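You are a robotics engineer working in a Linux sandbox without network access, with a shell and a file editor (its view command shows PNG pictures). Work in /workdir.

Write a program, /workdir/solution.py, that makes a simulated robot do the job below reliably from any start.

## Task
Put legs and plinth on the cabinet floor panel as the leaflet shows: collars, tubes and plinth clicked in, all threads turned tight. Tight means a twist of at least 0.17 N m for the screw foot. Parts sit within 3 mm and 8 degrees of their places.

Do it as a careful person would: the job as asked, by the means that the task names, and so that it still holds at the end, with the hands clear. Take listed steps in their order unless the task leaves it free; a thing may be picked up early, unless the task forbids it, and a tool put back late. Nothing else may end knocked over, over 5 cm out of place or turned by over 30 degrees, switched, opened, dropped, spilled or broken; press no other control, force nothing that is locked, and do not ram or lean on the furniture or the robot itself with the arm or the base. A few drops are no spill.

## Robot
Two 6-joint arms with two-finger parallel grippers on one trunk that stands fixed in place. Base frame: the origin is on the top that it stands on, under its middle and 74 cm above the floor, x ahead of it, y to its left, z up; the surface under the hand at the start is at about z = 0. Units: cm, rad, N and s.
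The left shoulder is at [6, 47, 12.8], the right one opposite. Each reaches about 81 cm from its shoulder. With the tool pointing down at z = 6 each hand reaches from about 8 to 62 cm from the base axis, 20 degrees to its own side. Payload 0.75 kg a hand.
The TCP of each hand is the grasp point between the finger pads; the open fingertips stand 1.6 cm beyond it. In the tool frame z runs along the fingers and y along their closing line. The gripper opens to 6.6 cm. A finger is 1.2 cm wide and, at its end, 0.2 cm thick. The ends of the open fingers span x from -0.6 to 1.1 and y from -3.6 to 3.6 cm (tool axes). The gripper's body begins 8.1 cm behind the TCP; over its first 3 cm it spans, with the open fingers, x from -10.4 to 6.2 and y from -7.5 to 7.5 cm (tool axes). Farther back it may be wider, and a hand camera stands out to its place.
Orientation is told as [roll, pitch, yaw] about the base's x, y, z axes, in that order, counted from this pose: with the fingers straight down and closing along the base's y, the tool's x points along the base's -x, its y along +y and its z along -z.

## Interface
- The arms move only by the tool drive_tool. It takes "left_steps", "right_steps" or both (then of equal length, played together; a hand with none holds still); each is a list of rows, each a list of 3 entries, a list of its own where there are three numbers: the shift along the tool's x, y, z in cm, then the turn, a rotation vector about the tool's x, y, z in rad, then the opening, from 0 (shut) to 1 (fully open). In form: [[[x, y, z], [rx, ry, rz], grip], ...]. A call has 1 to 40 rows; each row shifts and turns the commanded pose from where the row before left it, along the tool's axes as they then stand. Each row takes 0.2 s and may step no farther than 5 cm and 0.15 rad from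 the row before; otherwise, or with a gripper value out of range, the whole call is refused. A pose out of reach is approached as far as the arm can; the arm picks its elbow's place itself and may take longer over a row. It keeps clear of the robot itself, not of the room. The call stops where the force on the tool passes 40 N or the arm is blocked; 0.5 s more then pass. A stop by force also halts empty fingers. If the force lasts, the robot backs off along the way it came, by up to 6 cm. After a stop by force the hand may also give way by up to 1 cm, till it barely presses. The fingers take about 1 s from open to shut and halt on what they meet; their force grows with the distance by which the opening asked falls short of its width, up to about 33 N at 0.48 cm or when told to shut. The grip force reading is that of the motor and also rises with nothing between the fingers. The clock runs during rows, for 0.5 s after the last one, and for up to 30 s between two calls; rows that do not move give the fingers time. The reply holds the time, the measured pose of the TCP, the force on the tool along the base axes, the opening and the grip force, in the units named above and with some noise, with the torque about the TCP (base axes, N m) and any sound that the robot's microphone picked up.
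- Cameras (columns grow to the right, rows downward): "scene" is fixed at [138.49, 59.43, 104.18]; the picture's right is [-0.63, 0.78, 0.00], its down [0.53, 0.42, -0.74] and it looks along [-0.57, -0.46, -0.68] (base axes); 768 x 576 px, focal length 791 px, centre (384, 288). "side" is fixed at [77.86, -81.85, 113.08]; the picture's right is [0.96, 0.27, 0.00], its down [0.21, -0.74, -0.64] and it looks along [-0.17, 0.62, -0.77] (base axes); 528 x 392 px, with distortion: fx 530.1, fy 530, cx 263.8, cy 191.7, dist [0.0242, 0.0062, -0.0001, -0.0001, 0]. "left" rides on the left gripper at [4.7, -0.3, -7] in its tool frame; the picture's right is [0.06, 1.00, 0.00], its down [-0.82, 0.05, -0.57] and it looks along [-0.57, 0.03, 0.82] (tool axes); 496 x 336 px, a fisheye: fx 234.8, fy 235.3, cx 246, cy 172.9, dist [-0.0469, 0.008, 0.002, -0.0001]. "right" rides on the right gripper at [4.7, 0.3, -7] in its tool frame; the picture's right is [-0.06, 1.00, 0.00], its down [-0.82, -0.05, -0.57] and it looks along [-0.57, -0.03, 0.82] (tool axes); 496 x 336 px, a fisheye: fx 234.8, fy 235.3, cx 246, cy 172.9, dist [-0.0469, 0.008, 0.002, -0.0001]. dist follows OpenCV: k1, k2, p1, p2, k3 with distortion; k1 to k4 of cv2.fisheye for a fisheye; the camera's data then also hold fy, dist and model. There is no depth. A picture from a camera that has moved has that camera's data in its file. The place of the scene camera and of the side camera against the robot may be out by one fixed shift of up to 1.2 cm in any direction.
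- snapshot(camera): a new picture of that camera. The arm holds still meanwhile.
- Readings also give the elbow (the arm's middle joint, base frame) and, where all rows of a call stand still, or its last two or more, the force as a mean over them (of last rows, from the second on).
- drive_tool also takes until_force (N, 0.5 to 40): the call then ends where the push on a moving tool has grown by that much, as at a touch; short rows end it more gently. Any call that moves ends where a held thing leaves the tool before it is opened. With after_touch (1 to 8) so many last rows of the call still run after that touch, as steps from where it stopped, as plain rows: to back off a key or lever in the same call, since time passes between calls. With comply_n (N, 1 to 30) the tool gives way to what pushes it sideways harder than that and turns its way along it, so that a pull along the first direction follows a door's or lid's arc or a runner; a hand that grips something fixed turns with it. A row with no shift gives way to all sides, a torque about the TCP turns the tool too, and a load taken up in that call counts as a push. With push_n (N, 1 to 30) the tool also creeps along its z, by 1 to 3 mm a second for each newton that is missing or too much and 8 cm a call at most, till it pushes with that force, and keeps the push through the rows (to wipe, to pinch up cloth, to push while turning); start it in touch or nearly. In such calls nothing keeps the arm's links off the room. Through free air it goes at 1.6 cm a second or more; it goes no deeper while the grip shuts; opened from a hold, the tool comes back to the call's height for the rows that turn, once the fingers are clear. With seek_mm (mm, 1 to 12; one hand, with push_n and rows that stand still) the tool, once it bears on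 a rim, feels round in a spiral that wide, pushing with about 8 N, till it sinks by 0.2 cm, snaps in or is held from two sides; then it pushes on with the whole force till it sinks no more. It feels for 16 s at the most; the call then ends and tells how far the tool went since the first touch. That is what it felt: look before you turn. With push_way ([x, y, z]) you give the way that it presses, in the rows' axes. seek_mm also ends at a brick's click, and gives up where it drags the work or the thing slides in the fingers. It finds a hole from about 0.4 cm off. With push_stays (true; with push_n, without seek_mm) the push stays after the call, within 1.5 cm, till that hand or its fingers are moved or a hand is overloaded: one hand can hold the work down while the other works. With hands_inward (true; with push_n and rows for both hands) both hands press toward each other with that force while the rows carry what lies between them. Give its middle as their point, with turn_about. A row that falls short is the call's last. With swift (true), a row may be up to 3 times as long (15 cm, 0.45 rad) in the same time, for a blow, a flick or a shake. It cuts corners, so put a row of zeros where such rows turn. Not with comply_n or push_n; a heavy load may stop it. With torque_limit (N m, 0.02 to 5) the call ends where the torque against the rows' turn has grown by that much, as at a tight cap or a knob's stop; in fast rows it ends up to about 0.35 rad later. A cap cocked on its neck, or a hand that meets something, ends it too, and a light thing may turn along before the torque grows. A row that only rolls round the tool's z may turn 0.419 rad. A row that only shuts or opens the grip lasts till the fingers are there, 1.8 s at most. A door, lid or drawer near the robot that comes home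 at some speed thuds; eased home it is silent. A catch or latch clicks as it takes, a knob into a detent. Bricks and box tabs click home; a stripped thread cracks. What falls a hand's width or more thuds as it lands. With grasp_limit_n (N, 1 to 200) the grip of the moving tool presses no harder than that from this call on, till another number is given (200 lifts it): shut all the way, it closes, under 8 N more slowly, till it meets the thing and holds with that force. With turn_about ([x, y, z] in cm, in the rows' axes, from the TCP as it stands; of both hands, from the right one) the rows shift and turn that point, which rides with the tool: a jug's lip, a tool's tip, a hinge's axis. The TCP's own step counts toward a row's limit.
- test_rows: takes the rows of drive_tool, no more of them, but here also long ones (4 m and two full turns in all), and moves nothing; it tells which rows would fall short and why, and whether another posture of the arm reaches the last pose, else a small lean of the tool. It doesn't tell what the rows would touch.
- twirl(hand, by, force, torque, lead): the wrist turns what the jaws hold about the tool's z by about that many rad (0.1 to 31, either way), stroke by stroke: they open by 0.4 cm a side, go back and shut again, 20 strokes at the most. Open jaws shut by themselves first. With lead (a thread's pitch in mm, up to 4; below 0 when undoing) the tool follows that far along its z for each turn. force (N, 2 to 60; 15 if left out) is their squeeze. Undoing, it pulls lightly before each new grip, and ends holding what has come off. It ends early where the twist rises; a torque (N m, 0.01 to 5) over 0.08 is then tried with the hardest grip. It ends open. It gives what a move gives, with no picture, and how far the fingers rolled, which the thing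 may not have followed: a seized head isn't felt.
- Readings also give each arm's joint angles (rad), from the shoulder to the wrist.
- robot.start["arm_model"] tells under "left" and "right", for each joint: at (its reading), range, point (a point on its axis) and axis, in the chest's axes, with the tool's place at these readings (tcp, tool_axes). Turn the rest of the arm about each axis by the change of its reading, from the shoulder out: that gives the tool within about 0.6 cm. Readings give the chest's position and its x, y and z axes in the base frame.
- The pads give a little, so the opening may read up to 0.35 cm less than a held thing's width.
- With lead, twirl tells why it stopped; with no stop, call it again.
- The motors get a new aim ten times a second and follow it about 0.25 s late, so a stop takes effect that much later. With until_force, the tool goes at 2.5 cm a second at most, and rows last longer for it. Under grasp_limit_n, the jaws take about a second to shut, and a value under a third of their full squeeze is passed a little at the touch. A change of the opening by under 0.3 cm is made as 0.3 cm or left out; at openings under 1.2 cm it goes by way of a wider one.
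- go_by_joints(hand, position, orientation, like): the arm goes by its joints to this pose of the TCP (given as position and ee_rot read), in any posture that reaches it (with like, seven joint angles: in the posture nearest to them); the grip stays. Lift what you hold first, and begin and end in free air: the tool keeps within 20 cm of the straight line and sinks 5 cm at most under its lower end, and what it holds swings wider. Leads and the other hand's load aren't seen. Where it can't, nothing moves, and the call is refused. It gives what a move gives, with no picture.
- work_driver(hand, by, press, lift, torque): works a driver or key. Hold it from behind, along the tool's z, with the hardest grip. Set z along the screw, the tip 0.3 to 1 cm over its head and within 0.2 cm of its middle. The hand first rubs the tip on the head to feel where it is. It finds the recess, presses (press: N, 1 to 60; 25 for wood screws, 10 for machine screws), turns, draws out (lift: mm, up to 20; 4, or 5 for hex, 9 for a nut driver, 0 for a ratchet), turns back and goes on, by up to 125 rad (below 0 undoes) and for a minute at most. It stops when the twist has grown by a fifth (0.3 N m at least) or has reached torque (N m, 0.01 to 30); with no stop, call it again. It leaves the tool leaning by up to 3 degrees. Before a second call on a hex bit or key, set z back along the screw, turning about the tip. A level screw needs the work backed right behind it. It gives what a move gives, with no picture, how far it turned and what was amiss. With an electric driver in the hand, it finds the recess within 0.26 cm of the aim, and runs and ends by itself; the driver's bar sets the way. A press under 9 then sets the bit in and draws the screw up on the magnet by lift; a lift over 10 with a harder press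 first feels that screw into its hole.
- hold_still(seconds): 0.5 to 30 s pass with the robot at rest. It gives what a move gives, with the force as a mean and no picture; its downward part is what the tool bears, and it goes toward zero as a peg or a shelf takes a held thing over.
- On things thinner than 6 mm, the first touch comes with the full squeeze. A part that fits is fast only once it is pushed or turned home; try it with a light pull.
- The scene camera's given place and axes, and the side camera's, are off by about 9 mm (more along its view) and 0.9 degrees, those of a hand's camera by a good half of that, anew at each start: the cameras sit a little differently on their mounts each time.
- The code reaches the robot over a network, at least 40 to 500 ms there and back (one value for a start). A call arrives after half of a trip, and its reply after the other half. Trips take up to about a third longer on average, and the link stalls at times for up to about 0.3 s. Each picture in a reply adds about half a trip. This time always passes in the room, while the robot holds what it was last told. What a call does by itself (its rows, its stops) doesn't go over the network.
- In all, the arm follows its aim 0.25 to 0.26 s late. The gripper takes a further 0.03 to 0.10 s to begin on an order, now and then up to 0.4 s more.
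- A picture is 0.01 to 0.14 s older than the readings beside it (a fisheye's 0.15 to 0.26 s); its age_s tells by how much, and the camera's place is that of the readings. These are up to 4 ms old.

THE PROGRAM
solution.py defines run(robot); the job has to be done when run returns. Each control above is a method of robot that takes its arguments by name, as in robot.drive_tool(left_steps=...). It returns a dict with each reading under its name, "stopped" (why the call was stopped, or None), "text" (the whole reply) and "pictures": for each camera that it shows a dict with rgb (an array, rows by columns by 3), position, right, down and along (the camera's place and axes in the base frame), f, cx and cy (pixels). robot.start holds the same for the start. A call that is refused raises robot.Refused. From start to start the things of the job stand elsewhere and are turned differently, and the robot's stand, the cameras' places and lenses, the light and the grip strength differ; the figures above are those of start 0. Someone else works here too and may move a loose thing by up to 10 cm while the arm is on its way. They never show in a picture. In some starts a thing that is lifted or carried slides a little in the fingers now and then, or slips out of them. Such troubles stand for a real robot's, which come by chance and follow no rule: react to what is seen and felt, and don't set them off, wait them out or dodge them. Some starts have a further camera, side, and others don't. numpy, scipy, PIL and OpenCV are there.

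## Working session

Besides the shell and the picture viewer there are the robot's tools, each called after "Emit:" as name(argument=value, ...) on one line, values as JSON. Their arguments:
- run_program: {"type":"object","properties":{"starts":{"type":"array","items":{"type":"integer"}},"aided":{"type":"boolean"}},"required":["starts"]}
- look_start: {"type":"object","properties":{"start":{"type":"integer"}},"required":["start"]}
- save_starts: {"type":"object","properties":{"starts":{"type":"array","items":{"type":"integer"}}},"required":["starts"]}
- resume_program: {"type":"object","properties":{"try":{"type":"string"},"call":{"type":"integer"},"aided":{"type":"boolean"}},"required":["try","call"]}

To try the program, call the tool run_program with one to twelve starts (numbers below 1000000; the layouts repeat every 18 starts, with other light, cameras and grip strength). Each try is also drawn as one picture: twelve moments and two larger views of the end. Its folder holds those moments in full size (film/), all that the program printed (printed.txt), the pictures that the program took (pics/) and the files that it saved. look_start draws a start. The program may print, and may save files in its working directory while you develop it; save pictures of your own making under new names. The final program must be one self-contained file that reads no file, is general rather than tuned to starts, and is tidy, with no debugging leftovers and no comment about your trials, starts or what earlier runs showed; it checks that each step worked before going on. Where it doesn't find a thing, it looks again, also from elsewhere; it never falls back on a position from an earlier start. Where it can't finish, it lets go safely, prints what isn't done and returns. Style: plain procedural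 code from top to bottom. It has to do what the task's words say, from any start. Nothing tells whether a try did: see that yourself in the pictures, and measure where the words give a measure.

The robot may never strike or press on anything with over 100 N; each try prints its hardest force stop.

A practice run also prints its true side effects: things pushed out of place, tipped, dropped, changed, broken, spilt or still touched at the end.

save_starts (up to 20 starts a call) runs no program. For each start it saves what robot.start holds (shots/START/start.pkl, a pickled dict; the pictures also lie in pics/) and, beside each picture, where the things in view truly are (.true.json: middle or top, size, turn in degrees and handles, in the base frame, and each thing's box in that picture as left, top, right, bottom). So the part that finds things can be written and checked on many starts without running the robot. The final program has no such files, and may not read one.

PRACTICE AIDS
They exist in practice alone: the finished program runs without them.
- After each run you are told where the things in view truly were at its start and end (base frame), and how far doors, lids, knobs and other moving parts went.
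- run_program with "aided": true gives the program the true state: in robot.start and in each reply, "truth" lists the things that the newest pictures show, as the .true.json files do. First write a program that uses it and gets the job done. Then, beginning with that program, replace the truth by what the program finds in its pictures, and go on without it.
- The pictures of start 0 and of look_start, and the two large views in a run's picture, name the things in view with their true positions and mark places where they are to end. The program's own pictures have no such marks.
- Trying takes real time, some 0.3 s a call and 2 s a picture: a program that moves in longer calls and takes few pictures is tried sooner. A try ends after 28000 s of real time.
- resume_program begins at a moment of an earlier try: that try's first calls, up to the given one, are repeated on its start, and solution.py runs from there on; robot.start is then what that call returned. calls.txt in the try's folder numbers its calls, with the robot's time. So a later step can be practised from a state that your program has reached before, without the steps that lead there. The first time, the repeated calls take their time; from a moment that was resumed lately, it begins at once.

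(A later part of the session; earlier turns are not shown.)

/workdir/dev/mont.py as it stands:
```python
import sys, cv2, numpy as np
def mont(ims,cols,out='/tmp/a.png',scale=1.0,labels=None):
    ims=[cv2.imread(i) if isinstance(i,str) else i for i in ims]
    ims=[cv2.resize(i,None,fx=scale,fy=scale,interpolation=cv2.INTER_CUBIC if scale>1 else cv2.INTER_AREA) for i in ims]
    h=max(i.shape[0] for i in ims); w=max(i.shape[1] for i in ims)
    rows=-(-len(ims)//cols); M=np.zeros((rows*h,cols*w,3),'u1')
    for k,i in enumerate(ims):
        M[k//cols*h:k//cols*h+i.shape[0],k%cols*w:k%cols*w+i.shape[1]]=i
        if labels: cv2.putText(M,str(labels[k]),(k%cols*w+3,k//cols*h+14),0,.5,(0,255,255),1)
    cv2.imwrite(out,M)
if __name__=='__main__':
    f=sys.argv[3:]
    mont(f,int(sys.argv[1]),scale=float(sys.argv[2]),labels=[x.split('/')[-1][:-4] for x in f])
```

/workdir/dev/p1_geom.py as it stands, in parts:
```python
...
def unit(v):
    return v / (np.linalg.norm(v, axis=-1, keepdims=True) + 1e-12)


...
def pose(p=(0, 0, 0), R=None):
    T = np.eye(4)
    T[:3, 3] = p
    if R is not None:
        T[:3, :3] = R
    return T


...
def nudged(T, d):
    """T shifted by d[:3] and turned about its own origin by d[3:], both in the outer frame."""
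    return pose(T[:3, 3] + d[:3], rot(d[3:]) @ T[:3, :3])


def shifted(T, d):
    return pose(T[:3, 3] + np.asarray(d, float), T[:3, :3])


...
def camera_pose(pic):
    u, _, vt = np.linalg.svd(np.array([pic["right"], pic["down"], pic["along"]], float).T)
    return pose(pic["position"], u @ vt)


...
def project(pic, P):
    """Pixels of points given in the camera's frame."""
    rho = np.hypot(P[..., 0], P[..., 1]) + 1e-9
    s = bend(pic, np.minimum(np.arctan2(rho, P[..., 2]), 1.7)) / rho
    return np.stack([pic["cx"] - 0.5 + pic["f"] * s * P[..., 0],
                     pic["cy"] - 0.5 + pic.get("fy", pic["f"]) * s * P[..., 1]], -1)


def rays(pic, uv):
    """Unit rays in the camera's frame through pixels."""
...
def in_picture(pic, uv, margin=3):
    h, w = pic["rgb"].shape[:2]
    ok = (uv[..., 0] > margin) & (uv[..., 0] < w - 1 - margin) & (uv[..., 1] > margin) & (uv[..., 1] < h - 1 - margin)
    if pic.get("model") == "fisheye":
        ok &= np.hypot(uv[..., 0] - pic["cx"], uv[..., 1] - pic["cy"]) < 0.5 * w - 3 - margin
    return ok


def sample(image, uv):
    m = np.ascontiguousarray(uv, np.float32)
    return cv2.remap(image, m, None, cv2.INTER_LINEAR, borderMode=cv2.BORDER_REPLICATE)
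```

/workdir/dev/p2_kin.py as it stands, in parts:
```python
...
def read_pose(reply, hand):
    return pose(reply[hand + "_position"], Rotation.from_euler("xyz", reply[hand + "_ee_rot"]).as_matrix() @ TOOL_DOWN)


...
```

```bash
cd /workdir; cat > dev/p3_shapes.py <<'EOF'

# ---------------------------------------------------------------- shapes of the kit's parts and of the fingers

ROOM, FINGER, BLACK, WHITE, STRIPE, MAT, WOOD, BLUE, CREAM, STEEL, TABLE = range(11)
COLOURS = np.array([[140, 132, 120], [35, 35, 35], [32, 32, 33], [232, 232, 232], [155, 165, 185], [100, 107, 120],
                    [135, 95, 45], [125, 135, 158], [200, 195, 175], [170, 170, 165], [195, 192, 183]], float)


def ring(r, z0, z1, colour, bore=0.0):
    return {"r": r, "z": (z0, z1), "bore": bore, "colour": colour}


def hull(points, colour, traced=True):
    """A convex solid: its faces' planes and its sharp edges."""
    h = ConvexHull(np.array(points, float))
    edges = [h.points[np.delete(h.simplices[i], k)] for i in range(len(h.simplices))
             for k, j in enumerate(h.neighbors[i]) if i < j and h.equations[i, :3] @ h.equations[j, :3] < 0.999]
    return {"planes": np.unique(h.equations.round(5), axis=0), "edges": edges if traced else [], "colour": colour}


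def box(x, y, z, colour, traced=True):
    return hull([(a, b, c) for a in x for b in y for c in z], colour, traced)


PANEL_SIZE = (21.0, 38.0, 1.8)
HOLES = np.array([[-4.0, -13.5, 0], [5.5, -13.5, 0], [-4.0, 13.5, 0], [5.5, 13.5, 0]])
HOLE_RADIUS = 1.75
STRIPE_X = (-9.9, -8.6)
STRIPE_Y = 18.5

# Every part's origin is the middle of its underside. The panel's is the middle of its upper face.
SHAPES = {
    "panel": [dict(box((-10.5, 10.5), (-19, 19), (-1.8, 0), WOOD), face=True)],
    "board": [box((-19.7, 11.3), (-40, 40), (-2.7, -1.8), MAT)],
    "collar": [ring(1.7, 0, 1.2, BLACK), ring(2.8, 1.2, 1.6, BLACK), ring(2.1, 1.6, 3.4, BLACK)],
    "tube": [ring(1.7, 0, 8.2, BLACK)],
    "foot": [ring(1.1, 0, 3.0, BLACK), ring(2.55, 3.0, 4.1, BLACK)],
    "clip": [ring(2.25, 0, 1.6, CREAM, 1.8), box((-4.25, -2.2), (-0.8, 0.8), (0, 1.6), CREAM)],
    "plinth": [box((-0.6, 0.6), (-19, 19), (0, 9.2), BLUE)],
}


def thing(kind, T):
    return {"kind": kind, "T": T, "shape": SHAPES[kind]}


def cast(things, origin, directions):
    """For rays from one point: the distance, colour and number of the first thing that each meets."""
    n = len(directions)
    depth, colour, owner = np.full(n, 1e4), np.full(n, ROOM), np.full(n, -1)
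    with np.errstate(divide="ignore", invalid="ignore"):
        for k, t in enumerate(things):
            o = (origin - t["T"][:3, 3]) @ t["T"][:3, :3]
            d = directions @ t["T"][:3, :3] + 1e-12
            for s in t["shape"]:
                if "planes" in s:
                    slope = d @ s["planes"][:, :3].T
                    at = -(s["planes"][:, :3] @ o + s["planes"][:, 3]) / slope
                    near = np.where(slope < 0, at, -1e9).max(1)
                    far = np.where(slope > 0, at, 1e9).min(1)
                else:
                    a, b = d[:, 0] ** 2 + d[:, 1] ** 2, d[:, :2] @ o[:2]
                    root = np.sqrt(b * b - a * (o[:2] @ o[:2] - s["r"] ** 2))
                    z0, z1 = (s["z"][0] - o[2]) / d[:, 2], (s["z"][1] - o[2]) / d[:, 2]
                    near = np.maximum((-b - root) / a, np.minimum(z0, z1))
                    far = np.minimum((-b + root) / a, np.maximum(z0, z1))
                    if s["bore"]:
                        root = np.sqrt(b * b - a * (o[:2] @ o[:2] - s["bore"] ** 2))
                        near = np.where((near > (-b - root) / a) & (near < (-b + root) / a), (-b + root) / a, near)
                hit = (near < far) & (near > 0) & (near < depth)
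                depth[hit], colour[hit], owner[hit] = near[hit], s["colour"], k
                if s.get("face"):
                    p = o + d[hit] * near[hit, None]
                    c = np.where((p[:, 0] > STRIPE_X[0]) & (p[:, 0] < STRIPE_X[1]) & (np.abs(p[:, 1]) < STRIPE_Y), STRIPE, WHITE)
                    bare = (p[:, 2] < -1e-3) | (np.linalg.norm(p[:, None] - HOLES, axis=2).min(1) < HOLE_RADIUS)
                    colour[hit] = np.where(bare, WOOD, c)
    return depth, colour, owner


def line_points(a, b, step):
    a, b = np.array(a, float), np.array(b, float)
    n = max(2, int(np.linalg.norm(b - a) / step))
    return np.hstack([a + (b - a) * ((np.arange(n) + 0.5) / n)[:, None], np.tile(unit(b - a), (n, 1))])


def circle_points(centre, r, step):
    a = np.linspace(0, 2 * np.pi, max(16, int(2 * np.pi * r / step)), endpoint=False)
    return np.c_[centre + r * np.c_[np.cos(a), np.sin(a), 0 * a], -np.sin(a), np.cos(a), 0 * a]


def outline(t, eye):
    """Points and directions, in the thing's own frame, along the lines where it may show an edge."""
    o = put(inv(t["T"]), eye)
    step = 0.7 if t["kind"] in ("panel", "board", "plinth") else 0.25
    out = [np.zeros((0, 6))]
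    for s in t["shape"]:
        if "planes" in s:
            out += [line_points(a, b, step) for a, b in s["edges"]]
        else:
            out += [circle_points([0, 0, z], r, step) for z in s["z"] for r in (s["r"], s["bore"]) if r]
            if np.hypot(o[0], o[1]) > s["r"]:
                for side in (-1, 1):
                    a = np.arctan2(o[1], o[0]) + side * np.arccos(s["r"] / np.hypot(o[0], o[1]))
                    x, y = s["r"] * np.cos(a), s["r"] * np.sin(a)
                    out.append(line_points([x, y, s["z"][0]], [x, y, s["z"][1]], step))
        if s.get("face"):
            out += [circle_points(h, HOLE_RADIUS, 0.25) for h in HOLES]
            out += [line_points([x, -STRIPE_Y, 0], [x, STRIPE_Y, 0], step) for x in STRIPE_X]
    return np.vstack(out)
EOF
cat > dev/p4_fit.py <<'EOF'

# ---------------------------------------------------------------- fitting the shapes to a picture

def picture(pic):
    """The picture with its float copy."""
    return dict(pic, image=pic["rgb"].astype(np.float32))


def visible_edges(pic, C, things, used):
    """The edges that the things numbered in `used` should show from the camera pose C."""
    eye, to_camera = C[:3, 3], inv(C)
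    rows = [outline(things[k], eye) for k in used]
    owner = np.concatenate([np.full(len(r), k) for k, r in zip(used, rows)])
    local = np.vstack([r[:, :3] for r in rows])
    P = np.vstack([put(things[k]["T"], r[:, :3]) for k, r in zip(used, rows)])
    D = np.vstack([r[:, 3:] @ things[k]["T"][:3, :3].T for k, r in zip(used, rows)])
    Pc = put(to_camera, P)
    uv = project(pic, Pc)
    along = project(pic, put(to_camera, P + 0.01 * D)) - uv
    keep = in_picture(pic, uv, 5) & (Pc[:, 2] > 0)
    owner, local, P, uv, along = owner[keep], local[keep], P[keep], uv[keep], along[keep]
    normal = unit(along)[:, ::-1] * [1, -1]
    steps = np.array([-2.5, -0.3, 0.3, 2.5])
    probes = rays(pic, uv[:, None] + normal[:, None] * steps[:, None]).reshape(-1, 3) @ C[:3, :3].T
    depth, colour, hit = (a.reshape(-1, 4) for a in cast(things, eye, probes))
    distance = np.linalg.norm(P - eye, axis=1)
    keep = (colour[:, 0] == colour[:, 1]) & (colour[:, 2] == colour[:, 3]) & (colour[:, 1] != colour[:, 2])
    keep &= (depth[:, 1:3].min(1) > distance * 0.97 - 0.1) & (hit[:, 1:3] == owner[:, None]).any(1)
    keep &= (colour != FINGER).all(1) | (colour == CREAM).any(1) | (colour == BLUE).any(1)
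    keep &= (colour != ROOM).all(1) | (colour == BLACK).any(1) | (colour == WHITE).any(1)
    keep &= np.linalg.norm(COLOURS[colour[:, 2]] - COLOURS[colour[:, 1]], axis=1) > 60
    return {"owner": owner[keep], "local": local[keep], "uv": uv[keep], "normal": normal[keep],
            "sides": colour[keep, 1:3], "weight": np.minimum(1, np.linalg.norm(along[keep], axis=1) * 100 * 0.25 / 2.5)}


def edge_strength(pic, edges, reach):
    """How well the picture matches each edge at every half pixel along its normal."""
    steps = np.arange(-reach - 2, reach + 2.01, 0.5)
    at = edges["uv"][:, None] + edges["normal"][:, None] * steps[:, None]
    along = edges["normal"][:, None, ::-1] * [1, -1]
    line = (sample(pic["image"], at) + sample(pic["image"], at + along) + sample(pic["image"], at - along)) / 3
    a, b = COLOURS[edges["sides"][:, 0]], COLOURS[edges["sides"][:, 1]]
    level = np.einsum("nsc,nc->ns", line, (b - a) / ((b - a) ** 2).sum(1)[:, None])
    strength = level[:, 6:-2] - level[:, 2:-6]
    bright = np.log(line.mean(2) / pic.get("gain", 1.0) + 15)
    off = np.maximum(np.abs(bright[:, :-8] - np.log(a.mean(1) + 15)[:, None]), np.abs(bright[:, 8:] - np.log(b.mean(1) + 15)[:, None]))
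    likeness = np.exp(-(np.maximum(off - 0.35, 0) / 0.35) ** 2) * in_picture(pic, at[:, 4:-4], 2)
    return steps[4:-4], strength / pic.get("gain", 1.0), likeness


def find_edges(pic, edges, reach):
    """How far along its normal each edge shows, and whether it shows at all."""
    steps, strength, likeness = edge_strength(pic, edges, reach)
    peak = np.zeros_like(strength, bool)
    peak[:, 1:-1] = (strength[:, 1:-1] >= strength[:, :-2]) & (strength[:, 1:-1] > strength[:, 2:])
    score = np.minimum(strength, 0.6) * likeness * peak
    k = np.clip((score * (1 - 0.4 * (steps / reach) ** 2)).argmax(1), 1, len(steps) - 2)
    i = np.arange(len(k))
    a, b, c = strength[i, k - 1], strength[i, k], strength[i, k + 1]
    return steps[k] + 0.5 * np.clip(0.5 * (c - a) / (2 * b - a - c + 1e-9), -1, 1), score[i, k] > 0.15


def edge_slopes(pic, C, things, edges):
    """Pixels that each edge moves along its normal per nudge of the camera, and per nudge of its own thing."""
    poses = np.array([t["T"] for t in things])[edges["owner"]]
    arm = np.einsum("nij,nj->ni", poses[:, :3, :3], edges["local"])
    P = arm + poses[:, :3, 3]
    to_camera = inv(C)
    g = np.stack([((project(pic, put(to_camera, P + 0.01 * e)) - edges["uv"]) * edges["normal"]).sum(1) * 100 for e in np.eye(3)], 1)
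    return -np.hstack([g, np.cross(P - C[:3, 3], g)]), np.hstack([g, np.cross(arm, g)])


def fit(pic, C, things, spread, free=None, used=None, reaches=(12, 8, 5, 3, 2, 2)):
    """Fit the camera's pose, and the poses of the free things, to the edges in a picture.

    spread is the covariance of the camera's guess, and free maps a thing's number to the covariance of its guess.
    The free things are updated in place. Returns the camera's pose, the covariance of all that was fitted
    and, for each thing, how many edges it should show and how many of them were found."""
    free = free or {}
    used = [k for k, t in enumerate(things) if t["kind"] != "finger"] if used is None else used
    n = 6 + 6 * len(free)
    prior = np.zeros((n, n))
    for j, S in enumerate([spread] + list(free.values())):
        prior[6 * j:6 * j + 6, 6 * j:6 * j + 6] = np.linalg.inv(S)
    guesses = [C] + [things[k]["T"] for k in free]
    H, seen = prior, np.zeros((len(things), 2))
    for reach in reaches:
        edges = visible_edges(pic, C, things, used)
        if len(edges["uv"]) < 5:
            break
        offset, found = find_edges(pic, edges, reach)
        by_camera, by_thing = edge_slopes(pic, C, things, edges)
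        J = np.hstack([by_camera] + [by_thing * (edges["owner"] == k)[:, None] for k in free])
        drift = np.concatenate([gap(a, b) for a, b in zip([C] + [things[k]["T"] for k in free], guesses)])
        step = np.zeros(n)
        for width in np.geomspace(reach, max(0.5, reach / 6), 6):
            w = found * edges["weight"] / (1 + ((offset - J @ step) / width) ** 2) ** 2 / max(1.0, width) ** 2
            H = prior + (J.T * w) @ J
            step = np.linalg.solve(H, (J.T * w) @ offset - prior @ drift)
        C = nudged(C, step[:6])
        for j, k in enumerate(free):
            things[k]["T"] = nudged(things[k]["T"], step[6 + 6 * j:12 + 6 * j])
        good = found & (np.abs(offset - J @ step) < 1.0)
        seen = np.stack([np.bincount(edges["owner"], w, len(things)) for w in (edges["weight"], edges["weight"] * good)], 1)
    return C, np.linalg.inv(H), seen


def covariance(shift, turn):
    return np.diag(np.r_[np.ones(3) * shift, np.ones(3) * turn] ** 2)


def align_roughly(pic, C, things, spread):
    """The camera pose within its spread at which the picture's light and dark best match the things."""
    h, w = pic["rgb"].shape[:2]
    uv = np.stack(np.meshgrid(np.arange(4, w, 9.0), np.arange(4, h, 9.0)), -1).reshape(-1, 2)
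    d = rays(pic, uv) @ C[:3, :3].T
    solid = [t for t in things if t["kind"] != "finger" and not t.get("held")]
    carried = [t for t in things if t["kind"] == "finger" or t.get("held")]
    depth, colour, _ = cast(solid, C[:3, 3], d)
    clear = (cast(carried, C[:3, 3], d)[2] < 0) & in_picture(pic, uv, 0)
    mask = cv2.resize(cv2.erode(clear.reshape(-1, len(np.arange(4, w, 9.0))).astype(np.float32), np.ones((2, 2))), (w, h))
    keep = (colour != ROOM) & (depth < 80)
    P, wanted = d[keep] * depth[keep, None], np.log(COLOURS[colour[keep]] + 20)
    wanted = np.c_[wanted.mean(1), 1.5 * (wanted[:, 0] - wanted[:, 2])]
    image = np.log(pic["image"] + 20)
    image = np.dstack([image.mean(2), 1.5 * (image[..., 0] - image[..., 2]), mask])
    image = cv2.GaussianBlur(image, (0, 0), 1.5)
    random = np.random.default_rng(0)
    prior = np.linalg.inv(spread)
    mean, S = np.zeros(6), spread
    for _ in range(7):
        tries = np.vstack([mean, random.multivariate_normal(mean, S, 250)])
        at = project(pic, (P - tries[:, None, :3]) @ (rot(tries[:, 3:]) @ C[:3, :3]))
        got = sample(image, at)
        weight = got[..., 2:] * in_picture(pic, at, 0)[..., None]
        total = weight.sum(1, keepdims=True) + 1e-6
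        a = got[..., :2] - (got[..., :2] * weight).sum(1, keepdims=True) / total
        b = wanted - (wanted * weight).sum(1, keepdims=True) / total
        score = (a * b * weight).sum((1, 2)) / np.sqrt((a * a * weight).sum((1, 2)) * (b * b * weight).sum((1, 2)) + 1e-6)
        score -= 0.003 * np.einsum("ni,ij,nj->n", tries, prior, tries)
        best = tries[np.argsort(-score)[:20]]
        S = 0.7 * np.cov(best.T) + 0.3 * S
        mean = best.mean(0)
    return nudged(C, mean)
EOF
cat > dev/dv.py <<'EOF'
import pickle, sys, glob, json
sys.path.insert(0,'/workdir/dev')
for f in ['p1_geom','p2_kin','p3_shapes','p4_fit']:
    exec(compile(open(f'/workdir/dev/{f}.py').read(),f,'exec'))
from mont import mont
np.set_printoptions(precision=2,suppress=True,linewidth=200)
def true_world():
    K=pose([59.2,5.5,2.7])
    w=[thing('panel',K),thing('board',K)]
    for p in [(66.7,-20.5),(58.9,-29.5),(51.1,-20.5),(43.3,-29.5)]: w.append(thing('collar',pose([*p,.9])))
    for p in [(66.7,-29.5),(58.9,-20.5),(51.1,-29.5),(43.3,-20.5)]: w.append(thing('tube',pose([*p,.9])))
    for p in [(52.5,31.7),(43.8,31.7),(52.5,40.7),(43.8,40.7)]: w.append(thing('foot',pose([*p,.9])))
    for p in [(64.5,31.7),(64.5,40.7)]: w.append(thing('clip',pose([*p,.9])))
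    w.append(thing('plinth',pose([41.9,5.5,.9])))
    return w
def overlay(pic,C,things,s=2,used=None,all_lines=False):
    im=cv2.resize(pic['rgb'][...,::-1],None,fx=s,fy=s,interpolation=cv2.INTER_CUBIC).copy()
    used=[k for k,t in enumerate(things) if t['kind']!='finger'] if used is None else used
    if all_lines:
        for t in things:
            for sh in t['shape']:
                pass
    e=visible_edges(pic,C,things,used)
    if len(e['uv'])==0: return im
    off,f=find_edges(pic,e,2)
    for uv,o,ff in zip(e['uv'],off,f):
        cv2.circle(im,tuple(np.round((uv+.5)*s-.5).astype(int)),1 if s>2 else 0,(0,255,0) if ff and abs(o)<1 else (0,0,255),-1) if s>2 else cv2.rectangle(im,tuple(np.floor((uv+.5)*s-.5).astype(int)),tuple(np.floor((uv+.5)*s+.5).astype(int)),(0,255,0) if ff and abs(o)<1 else (0,0,255),-1)
    return im
EOF
cat > dev/an2.py <<'EOF'
exec(open('/workdir/dev/dv.py').read())
import time
log=[l for l in pickle.load(open('runs/005_start3/log.pkl','rb')) if l[5] is not None and l[0]!='finger']
ims=[];out=[]
for tag,h,p,R,r,sn in log:
    pic=picture(sn['pictures'][h]); C0=camera_pose(pic); W=true_world(); T=read_pose(r,h)
    t=time.time()
    C=align_roughly(pic,C0,W,covariance(1.0,0.06)); t1=time.time()-t
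    C2,S,seen=fit(pic,C,W,covariance(1.0,0.06))
    X=inv(T)@C0
    g=gap(C2@inv(X),T)
    print(h[0],p,'rough',gap(C2,C)[:3],np.degrees(gap(C2,C)[3:]),'tcp err',g[:3],np.degrees(g[3:]),seen.sum(0),round(t1,2),round(time.time()-t,2))
    ims.append(overlay(pic,C2,W,s=1)); out.append((h,pic,C2,r))
mont(ims[:12],3)
pickle.dump(out,open('/tmp/v5.pkl','wb'))
EOF
python3 dev/an2.py
```

```text
r [ 42. -25.  28.] rough [ 0.1   0.77 -0.89] [-0.81 -0.71 -0.57] tcp err [ 0.05 -0.03 -0.03] [-5.47 -0.59  3.04] [661.58 408.17] 0.16 0.36
r [ 50. -25.  16.] rough [-0.11 -0.1  -0.49] [ 0.5  -0.68 -0.01] tcp err [-0.15  0.   -0.21] [-5.71 -0.47  4.2 ] [700.4  451.21] 0.24 0.39
r [ 56. -20.  16.] rough [ 0.3   0.13 -0.12] [-0.37  0.77  0.37] tcp err [-0.18  0.22 -0.52] [-6.31 -0.93  3.9 ] [631.95 438.12] 0.19 0.31
r [ 60. -26.  16.] rough [ 0.56  0.33 -0.09] [-0.65  1.76  0.34] tcp err [-0.23  0.39 -0.65] [-6.29 -0.76  4.09] [496.22 318.28] 0.15 0.24
r [ 62. -12.  16.] rough [0.28 0.04 0.17] [-0.26  0.71  0.28] tcp err [-0.24  0.63 -0.89] [-6.83 -1.98  3.18] [242.84 141.47] 0.11 0.2
r [55. -6. 16.] rough [ 0.28  0.18 -0.33] [-1.3 -0.   0.6] tcp err [-0.37  0.   -0.76] [-5.89 -1.89  2.34] [516.28 234.93] 0.2 0.32
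r [60. -6. 18.] rough [ 0.13  0.03 -0.03] [-0.36  0.43  0.07] tcp err [-1.02  0.39 -1.28] [-5.83 -4.38  2.01] [300.73 171.82] 0.13 0.22
r [60. -6. 18.] rough [0.24 0.11 0.05] [-0.46  0.85 -0.01] tcp err [-1.02  0.4  -1.31] [-5.82 -4.49  2.1 ] [306.15 177.53] 0.13 0.22
r [60. -6. 18.] rough [-0.58  0.16  0.13] [-0.75 -1.64 -0.19] tcp err [-0.22  0.61 -0.85] [-6.81 -2.15  2.47] [271.82 169.05] 0.1 0.19
r [60. -6. 18.] rough [0.04 0.45 0.57] [-1.24  0.06 -0.09] tcp err [-0.22  0.63 -0.86] [-6.81 -2.1   2.48] [270.51 177.38] 0.1 0.19
l [44. 30. 18.] rough [ 0.34 -0.23 -0.68] [-0.13 -0.54  0.53] tcp err [ 0.68 -0.05 -0.45] [ 1.99  2.19 -1.5 ] [794.06 411.42] 0.19 0.37
l [48. 36. 12.] rough [ 0.25  0.09 -0.3 ] [-0.73 -0.07  0.44] tcp err [ 0.63 -0.1  -0.5 ] [ 1.78  2.52 -1.55] [661.96 409.03] 0.24 0.36
l [58. 36.  8.] rough [ 0.26 -1.88 -1.36] [ 2.09 -1.83  3.14] tcp err [0.85 1.2  1.2 ] [  3.99 -11.33  17.54] [369.84  54.07] 0.24 0.3
l [62. 36.  8.] rough [ 0.17  0.09 -0.09] [-0.8   2.16  1.2 ] tcp err [2.7  2.93 1.92] [ 3.24 -3.86  7.88] [273.77  19.92] 0.21 0.27
l [55. 19. 12.] rough [ 0.45 -0.41  0.25] [ 1.1   0.33 -0.14] tcp err [ 0.45 -0.07 -0.6 ] [ 2.12  1.81 -1.27] [668.73 289.71] 0.3 0.44
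l [52. 14. 18.] rough [ 0.14 -0.01 -0.29] [-0.09 -0.1  -0.37] tcp err [-0.16 -0.25 -1.25] [ 1.53  0.69 -0.87] [511.72 350.45] 0.23 0.36
l [50. 14. 16.] rough [0.05 0.09 0.  ] [ 0.54 -0.79 -0.36] tcp err [-0.47  0.19 -0.81] [ 2.02  0.6  -1.21] [532.36 204.71] 0.28 0.42
l [50. 16. 16.] rough [ 0.18 -0.19  0.07] [ 0.5  -0.12 -0.55] tcp err [-0.43  0.18 -0.65] [ 2.07  1.05 -1.41] [516.98 259.03] 0.27 0.38
l [51. 17.  9.] rough [ 0.64 -0.13 -0.18] [0.46 0.12 2.07] tcp err [-0.54  0.13 -0.54] [ 2.2   0.55 -1.56] [380.31  97.37] 0.36 0.44
```

View /tmp/a.png

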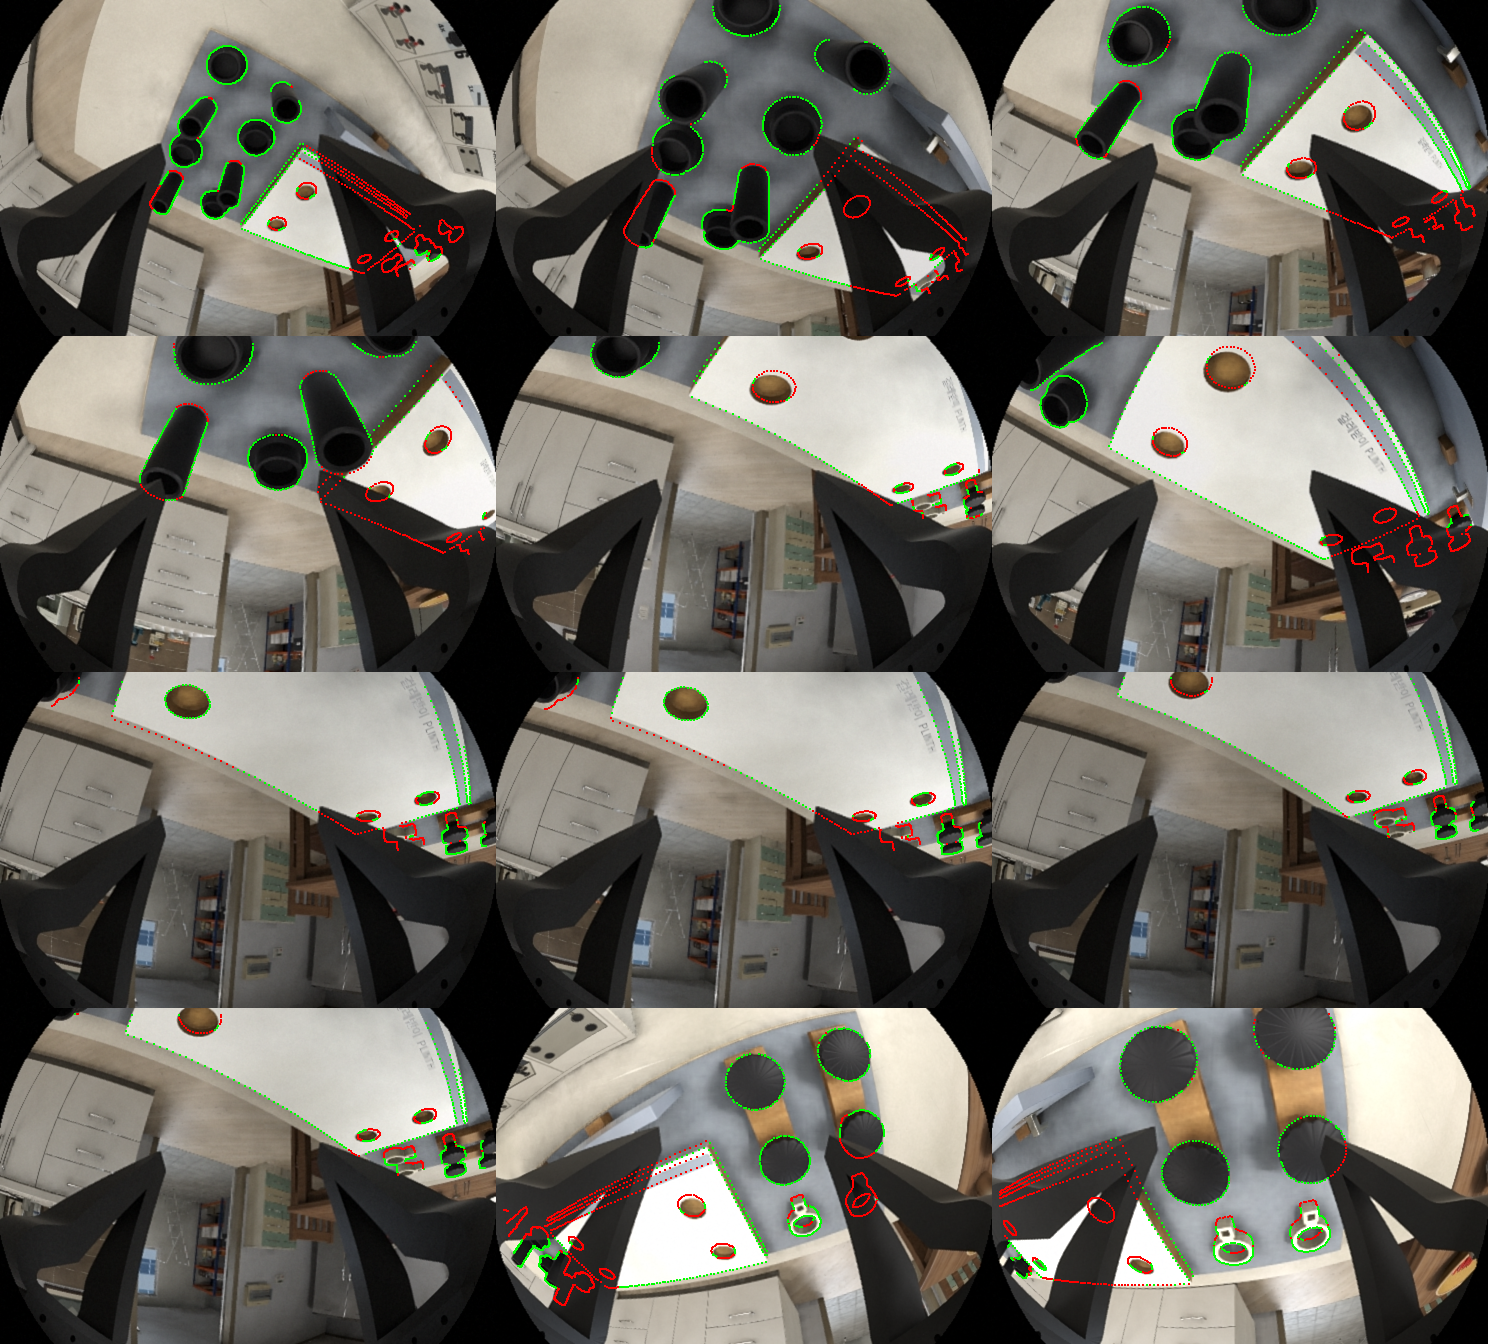

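```bash
cd /workdir; cat > dev/an3.py <<'EOF'
exec(open('/workdir/dev/dv.py').read())
L=pickle.load(open('runs/005_start3/log.pkl','rb'))
log=[l for l in L if l[0]=='finger']
ims=[]
for tag,h,p,R,r,sn in log:
    print(r['left_width'],r['left_gripper_force'], (inv(read_pose(r,h))@camera_pose(sn['pictures'][h]))[:3].ravel())
    im=sn['pictures'][h]['rgb'][...,::-1]
    ims.append((255*(im/255.)**0.6).astype('u1'))
v=[l for l in L if l[0]=='view' and l[1]=='left']
mont([ims[0],ims[2],ims[5]]+[v[i][5]['pictures']['left']['rgb'][...,::-1] for i in (2,3,8)],2,scale=1.5)
EOF
python3 dev/an3.py
```

```text
6.59 0.1 [ 0.06 -0.82 -0.57  4.84  1.    0.05  0.03 -0.28 -0.   -0.58  0.82 -6.99]
5.3 0.0 [ 0.06 -0.82 -0.57  4.85  1.    0.05  0.03 -0.23 -0.   -0.57  0.82 -6.98]
4.02 0.1 [ 0.06 -0.82 -0.57  4.81  1.    0.05  0.03 -0.28  0.   -0.58  0.82 -6.99]
2.61 0.0 [ 0.06 -0.82 -0.57  4.83  1.    0.05  0.03 -0.28 -0.   -0.58  0.82 -7.03]
1.29 0.2 [ 0.06 -0.82 -0.57  4.85  1.    0.05  0.03 -0.25 -0.   -0.58  0.82 -7.  ]
0.0 26.0 [ 0.06 -0.82 -0.57  4.8   1.    0.05  0.03 -0.29 -0.   -0.57  0.82 -6.99]
```

View /tmp/a.png

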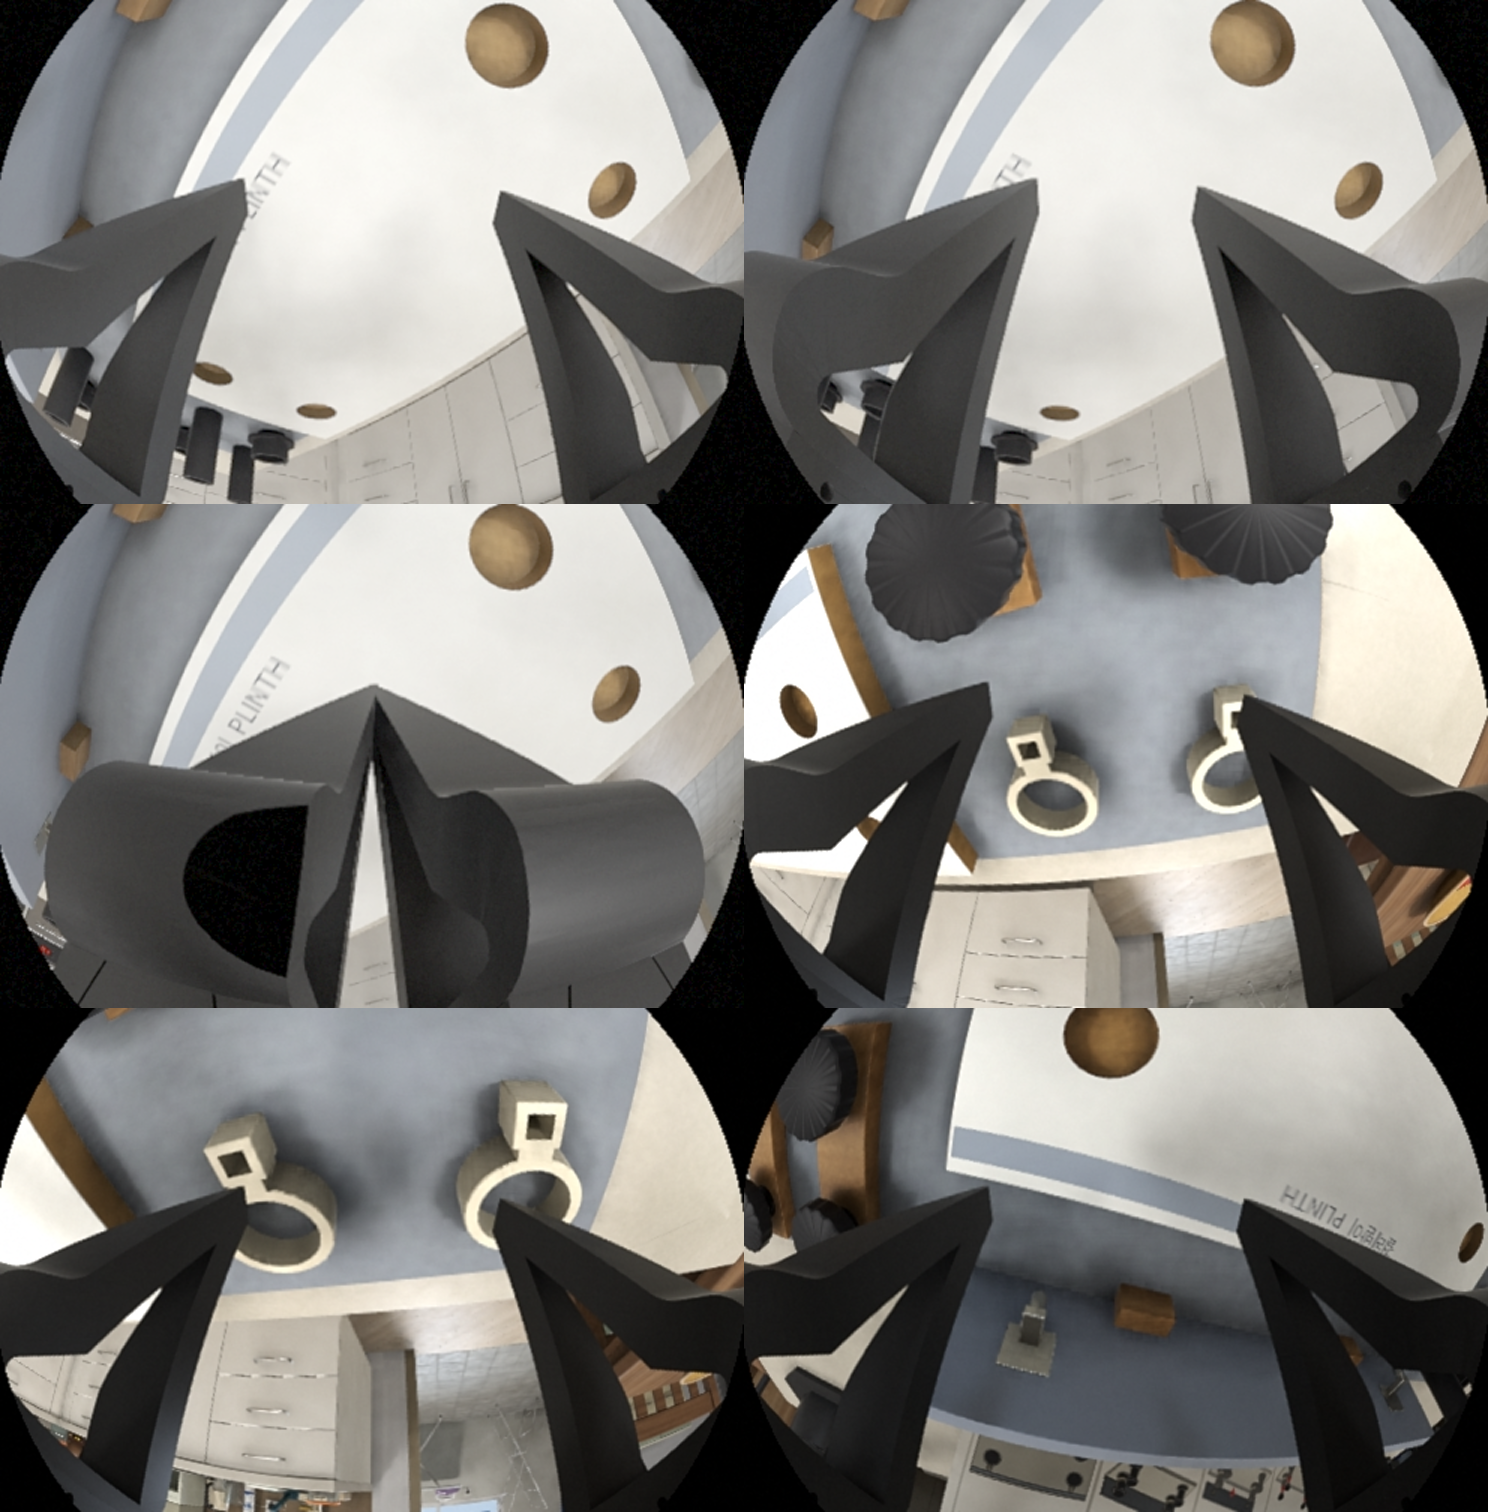

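```bash
cd /workdir; cat > dev/ba.py <<'EOF'
exec(open('/workdir/dev/dv.py').read())
from scipy.spatial import cKDTree
def bundle(views,build,par,sig,reaches=(5,3,2,2),used=None,verbose=True):
    """views: dicts with pic, C, C0, S, group(optional shared camera), info; build(par,view)->things"""
    names=[k for k in par if sig.get(k,0)>0]; m=len(names); p0=dict(par); par=dict(par)
    groups=sorted({v.get('group',i) for i,v in enumerate(views)},key=str)
    for reach in reaches:
        n=m+6*len(groups); data=[]
        for i,v in enumerate(views):
            W=build(par,v); u=v.get('used') or [k for k,t in enumerate(W) if t['kind']!='finger']
            e=visible_edges(v['pic'],v['C'],W,u)
            if len(e['uv'])<5: continue
            off,f=find_edges(v['pic'],e,reach); Jc,_=edge_slopes(v['pic'],v['C'],W,e)
            Js=np.zeros((len(off),m)); eye=v['C'][:3,3]
            for j,nm in enumerate(names):
                W2=build(dict(par,**{nm:par[nm]+1e-3}),v)
                for k in set(e['owner']):
                    sel=e['owner']==k
                    o=outline(W2[k],eye)[:,:3]; d,ix=cKDTree(o).query(e['local'][sel])
                    uv=project(v['pic'],put(inv(v['C'])@W2[k]['T'],o[ix]))
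                    Js[sel,j]=np.where(d<0.01,((uv-e['uv'][sel])*e['normal'][sel]).sum(1)*1e3,0)
            g=groups.index(v.get('group',i))
            data.append((np.r_[np.arange(m),m+6*g+np.arange(6)],np.hstack([Js,Jc]),off,f*e['weight']))
        P=np.zeros((n,n)); dr=np.zeros(n)
        P[:m,:m]=np.diag([1/sig[k]**2 for k in names]); dr[:m]=[par[k]-p0[k] for k in names]
        for i,v in enumerate(views):
            g=m+6*groups.index(v.get('group',i)); P[g:g+6,g:g+6]=np.linalg.inv(v['S']); dr[g:g+6]=gap(v['C'],v['C0'])
        st=np.zeros(n)
        for width in np.geomspace(reach,0.6,5):
            H=P.copy(); b=-P@dr; res=[]
            for ix,J,off,w0 in data:
                r=off-J@st[ix]; w=w0/(1+(r/width)**2)**2
                H[np.ix_(ix,ix)]+=(J.T*w)@J; b[ix]+=(J.T*w)@off; res.append(r[w0>0])
            st=np.linalg.solve(H,b)
        for j,k in enumerate(names): par[k]+=st[j]
        for i,v in enumerate(views):
            g=m+6*groups.index(v.get('group',i)); v['C']=nudged(v['C'],st[g:g+6])
        sd=np.sqrt(np.diag(np.linalg.inv(H)))
        if verbose: print('reach',reach,'median res',np.median(np.abs(np.concatenate(res))).round(3))
    print({k:(round(float(par[k]),3),round(float(sd[j]),3)) for j,k in enumerate(names)})
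    return par
EOF
cat > dev/fing.py <<'EOF'
exec(open('/workdir/dev/ba.py').read())
import os
def build(p,v):
    W=[]
    for s in (1,-1):
        pts=[(x,s*y,p['zt']) for x in (p['x0'],p['x1']) for y in (p['y0'],p['y1'])]+[(p['b0'],s*p['g'],-3),(p['b1'],s*p['g'],-3),(p['b0'],s*p['t'],-3),(p['b1'],s*p['t'],-3)]
        h=hull(pts,BLACK,False); P=np.array(pts)
        h['edges']=[P[[0,2]],P[[0,4]],P[[3,7]],P[[2,3]]]
        W.append({'kind':'f','T':pose([0,s*v['w']/2,0]),'shape':[h]})
    return W
par=dict(zt=1.6,x0=-.6,x1=.6,y0=0,y1=.2,b0=-2.2,b1=1.6,g=.1,t=2.2)
sig=dict(zt=.5,x0=.5,x1=.5,y0=.3,y1=.3,b0=1,b1=1,g=.3,t=1)
views=[]
L=pickle.load(open('runs/005_start3/log.pkl','rb'))
for tag,h,p,R,r,sn in L:
    if tag=='finger' and r[h+'_width']>.5:
        pic=picture(sn['pictures'][h]); X=inv(read_pose(r,h))@camera_pose(pic)
        views.append(dict(pic=pic,C0=X,C=X,S=covariance(.3,.006),group='a',w=r[h+'_width']))
for d in os.listdir('shots'):
    s=pickle.load(open(f'shots/{d}/start.pkl','rb'))
    for h in ('left','right'):
        pic=picture(s['pictures'][h]); X=inv(read_pose(s,h))@camera_pose(pic)
        views.append(dict(pic=pic,C0=X,C=X,S=covariance(.3,.006),group=d+h,w=6.6))
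def rough(v,par):
    W=build(par,v); e=visible_edges(v['pic'],v['C0'],W,[0,1])
    P=np.array([put(W[k]['T'],l) for k,l in zip(e['owner'],e['local'])])
    sg=np.where(e['sides'][:,0]==BLACK,1,-1)[:,None]*e['normal']
    g=np.log(cv2.GaussianBlur(v['pic']['image'].mean(2),(0,0),1.5)+20)
    a=np.arange(-1.2,1.21,.12); D=np.stack(np.meshgrid(a,a,a),-1).reshape(-1,3)
    uv=project(v['pic'],(P-v['C0'][:3,3]-D[:,None])@v['C0'][:3,:3])
    sc=np.clip(sample(g,uv+3*sg)-sample(g,uv-3*sg),-1,.8).mean(1)
    return shifted(v['C0'],D[sc.argmax()])
c=rough(views[0],par)
for v in views[:5]: v['C']=c
par=bundle(views[:5],build,par,sig,reaches=(15,10,6,4,3,2))
print(gap(views[0]['C'],views[0]['C0']))
for v in views[5:]: v['C']=rough(v,par)
par=bundle(views,build,par,sig,reaches=(6,4,3,2,2))
G=np.array([gap(v['C'],v['C0']) for v in views[4:]]); G[:,3:]*=57.3
print(G.mean(0),G.std(0),np.abs(G).max(0))
mont([overlay(v['pic'],v['C'],build(par,v),s=1) for v in views[:12]],3)
EOF
time python3 dev/fing.py
```

```text
reach 15 median res 0.154
reach 10 median res 0.116
reach 6 median res 0.108
reach 4 median res 0.108
reach 3 median res 0.107
reach 2 median res 0.107
{'zt': (1.169, 0.256), 'x0': (0.056, 0.221), 'x1': (1.052, 0.22), 'y0': (-0.002, 0.011), 'y1': (0.158, 0.041), 'b0': (-1.401, 0.239), 'b1': (1.913, 0.226), 'g': (0.412, 0.03), 't': (2.031, 0.14)}
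[-0.49 -0.07  0.14 -0.01 -0.    0.01]
reach 6 median res 0.1
reach 4 median res 0.095
reach 3 median res 0.093
reach 2 median res 0.093
reach 2 median res 0.093
{'zt': (1.63, 0.042), 'x0': (-0.166, 0.037), 'x1': (0.818, 0.036), 'y0': (-0.003, 0.009), 'y1': (0.177, 0.014), 'b0': (-1.788, 0.044), 'b1': (1.752, 0.038), 'g': (0.436, 0.014), 't': (2.164, 0.05)}
[ 0.   -0.07 -0.   -0.02  0.    0.05] [0.48 0.25 0.49 0.2  0.2  0.27] [1.32 0.71 1.14 0.52 0.55 0.64]
real	0m7.623s
user	0m7.764s
sys	0m0.788s
```

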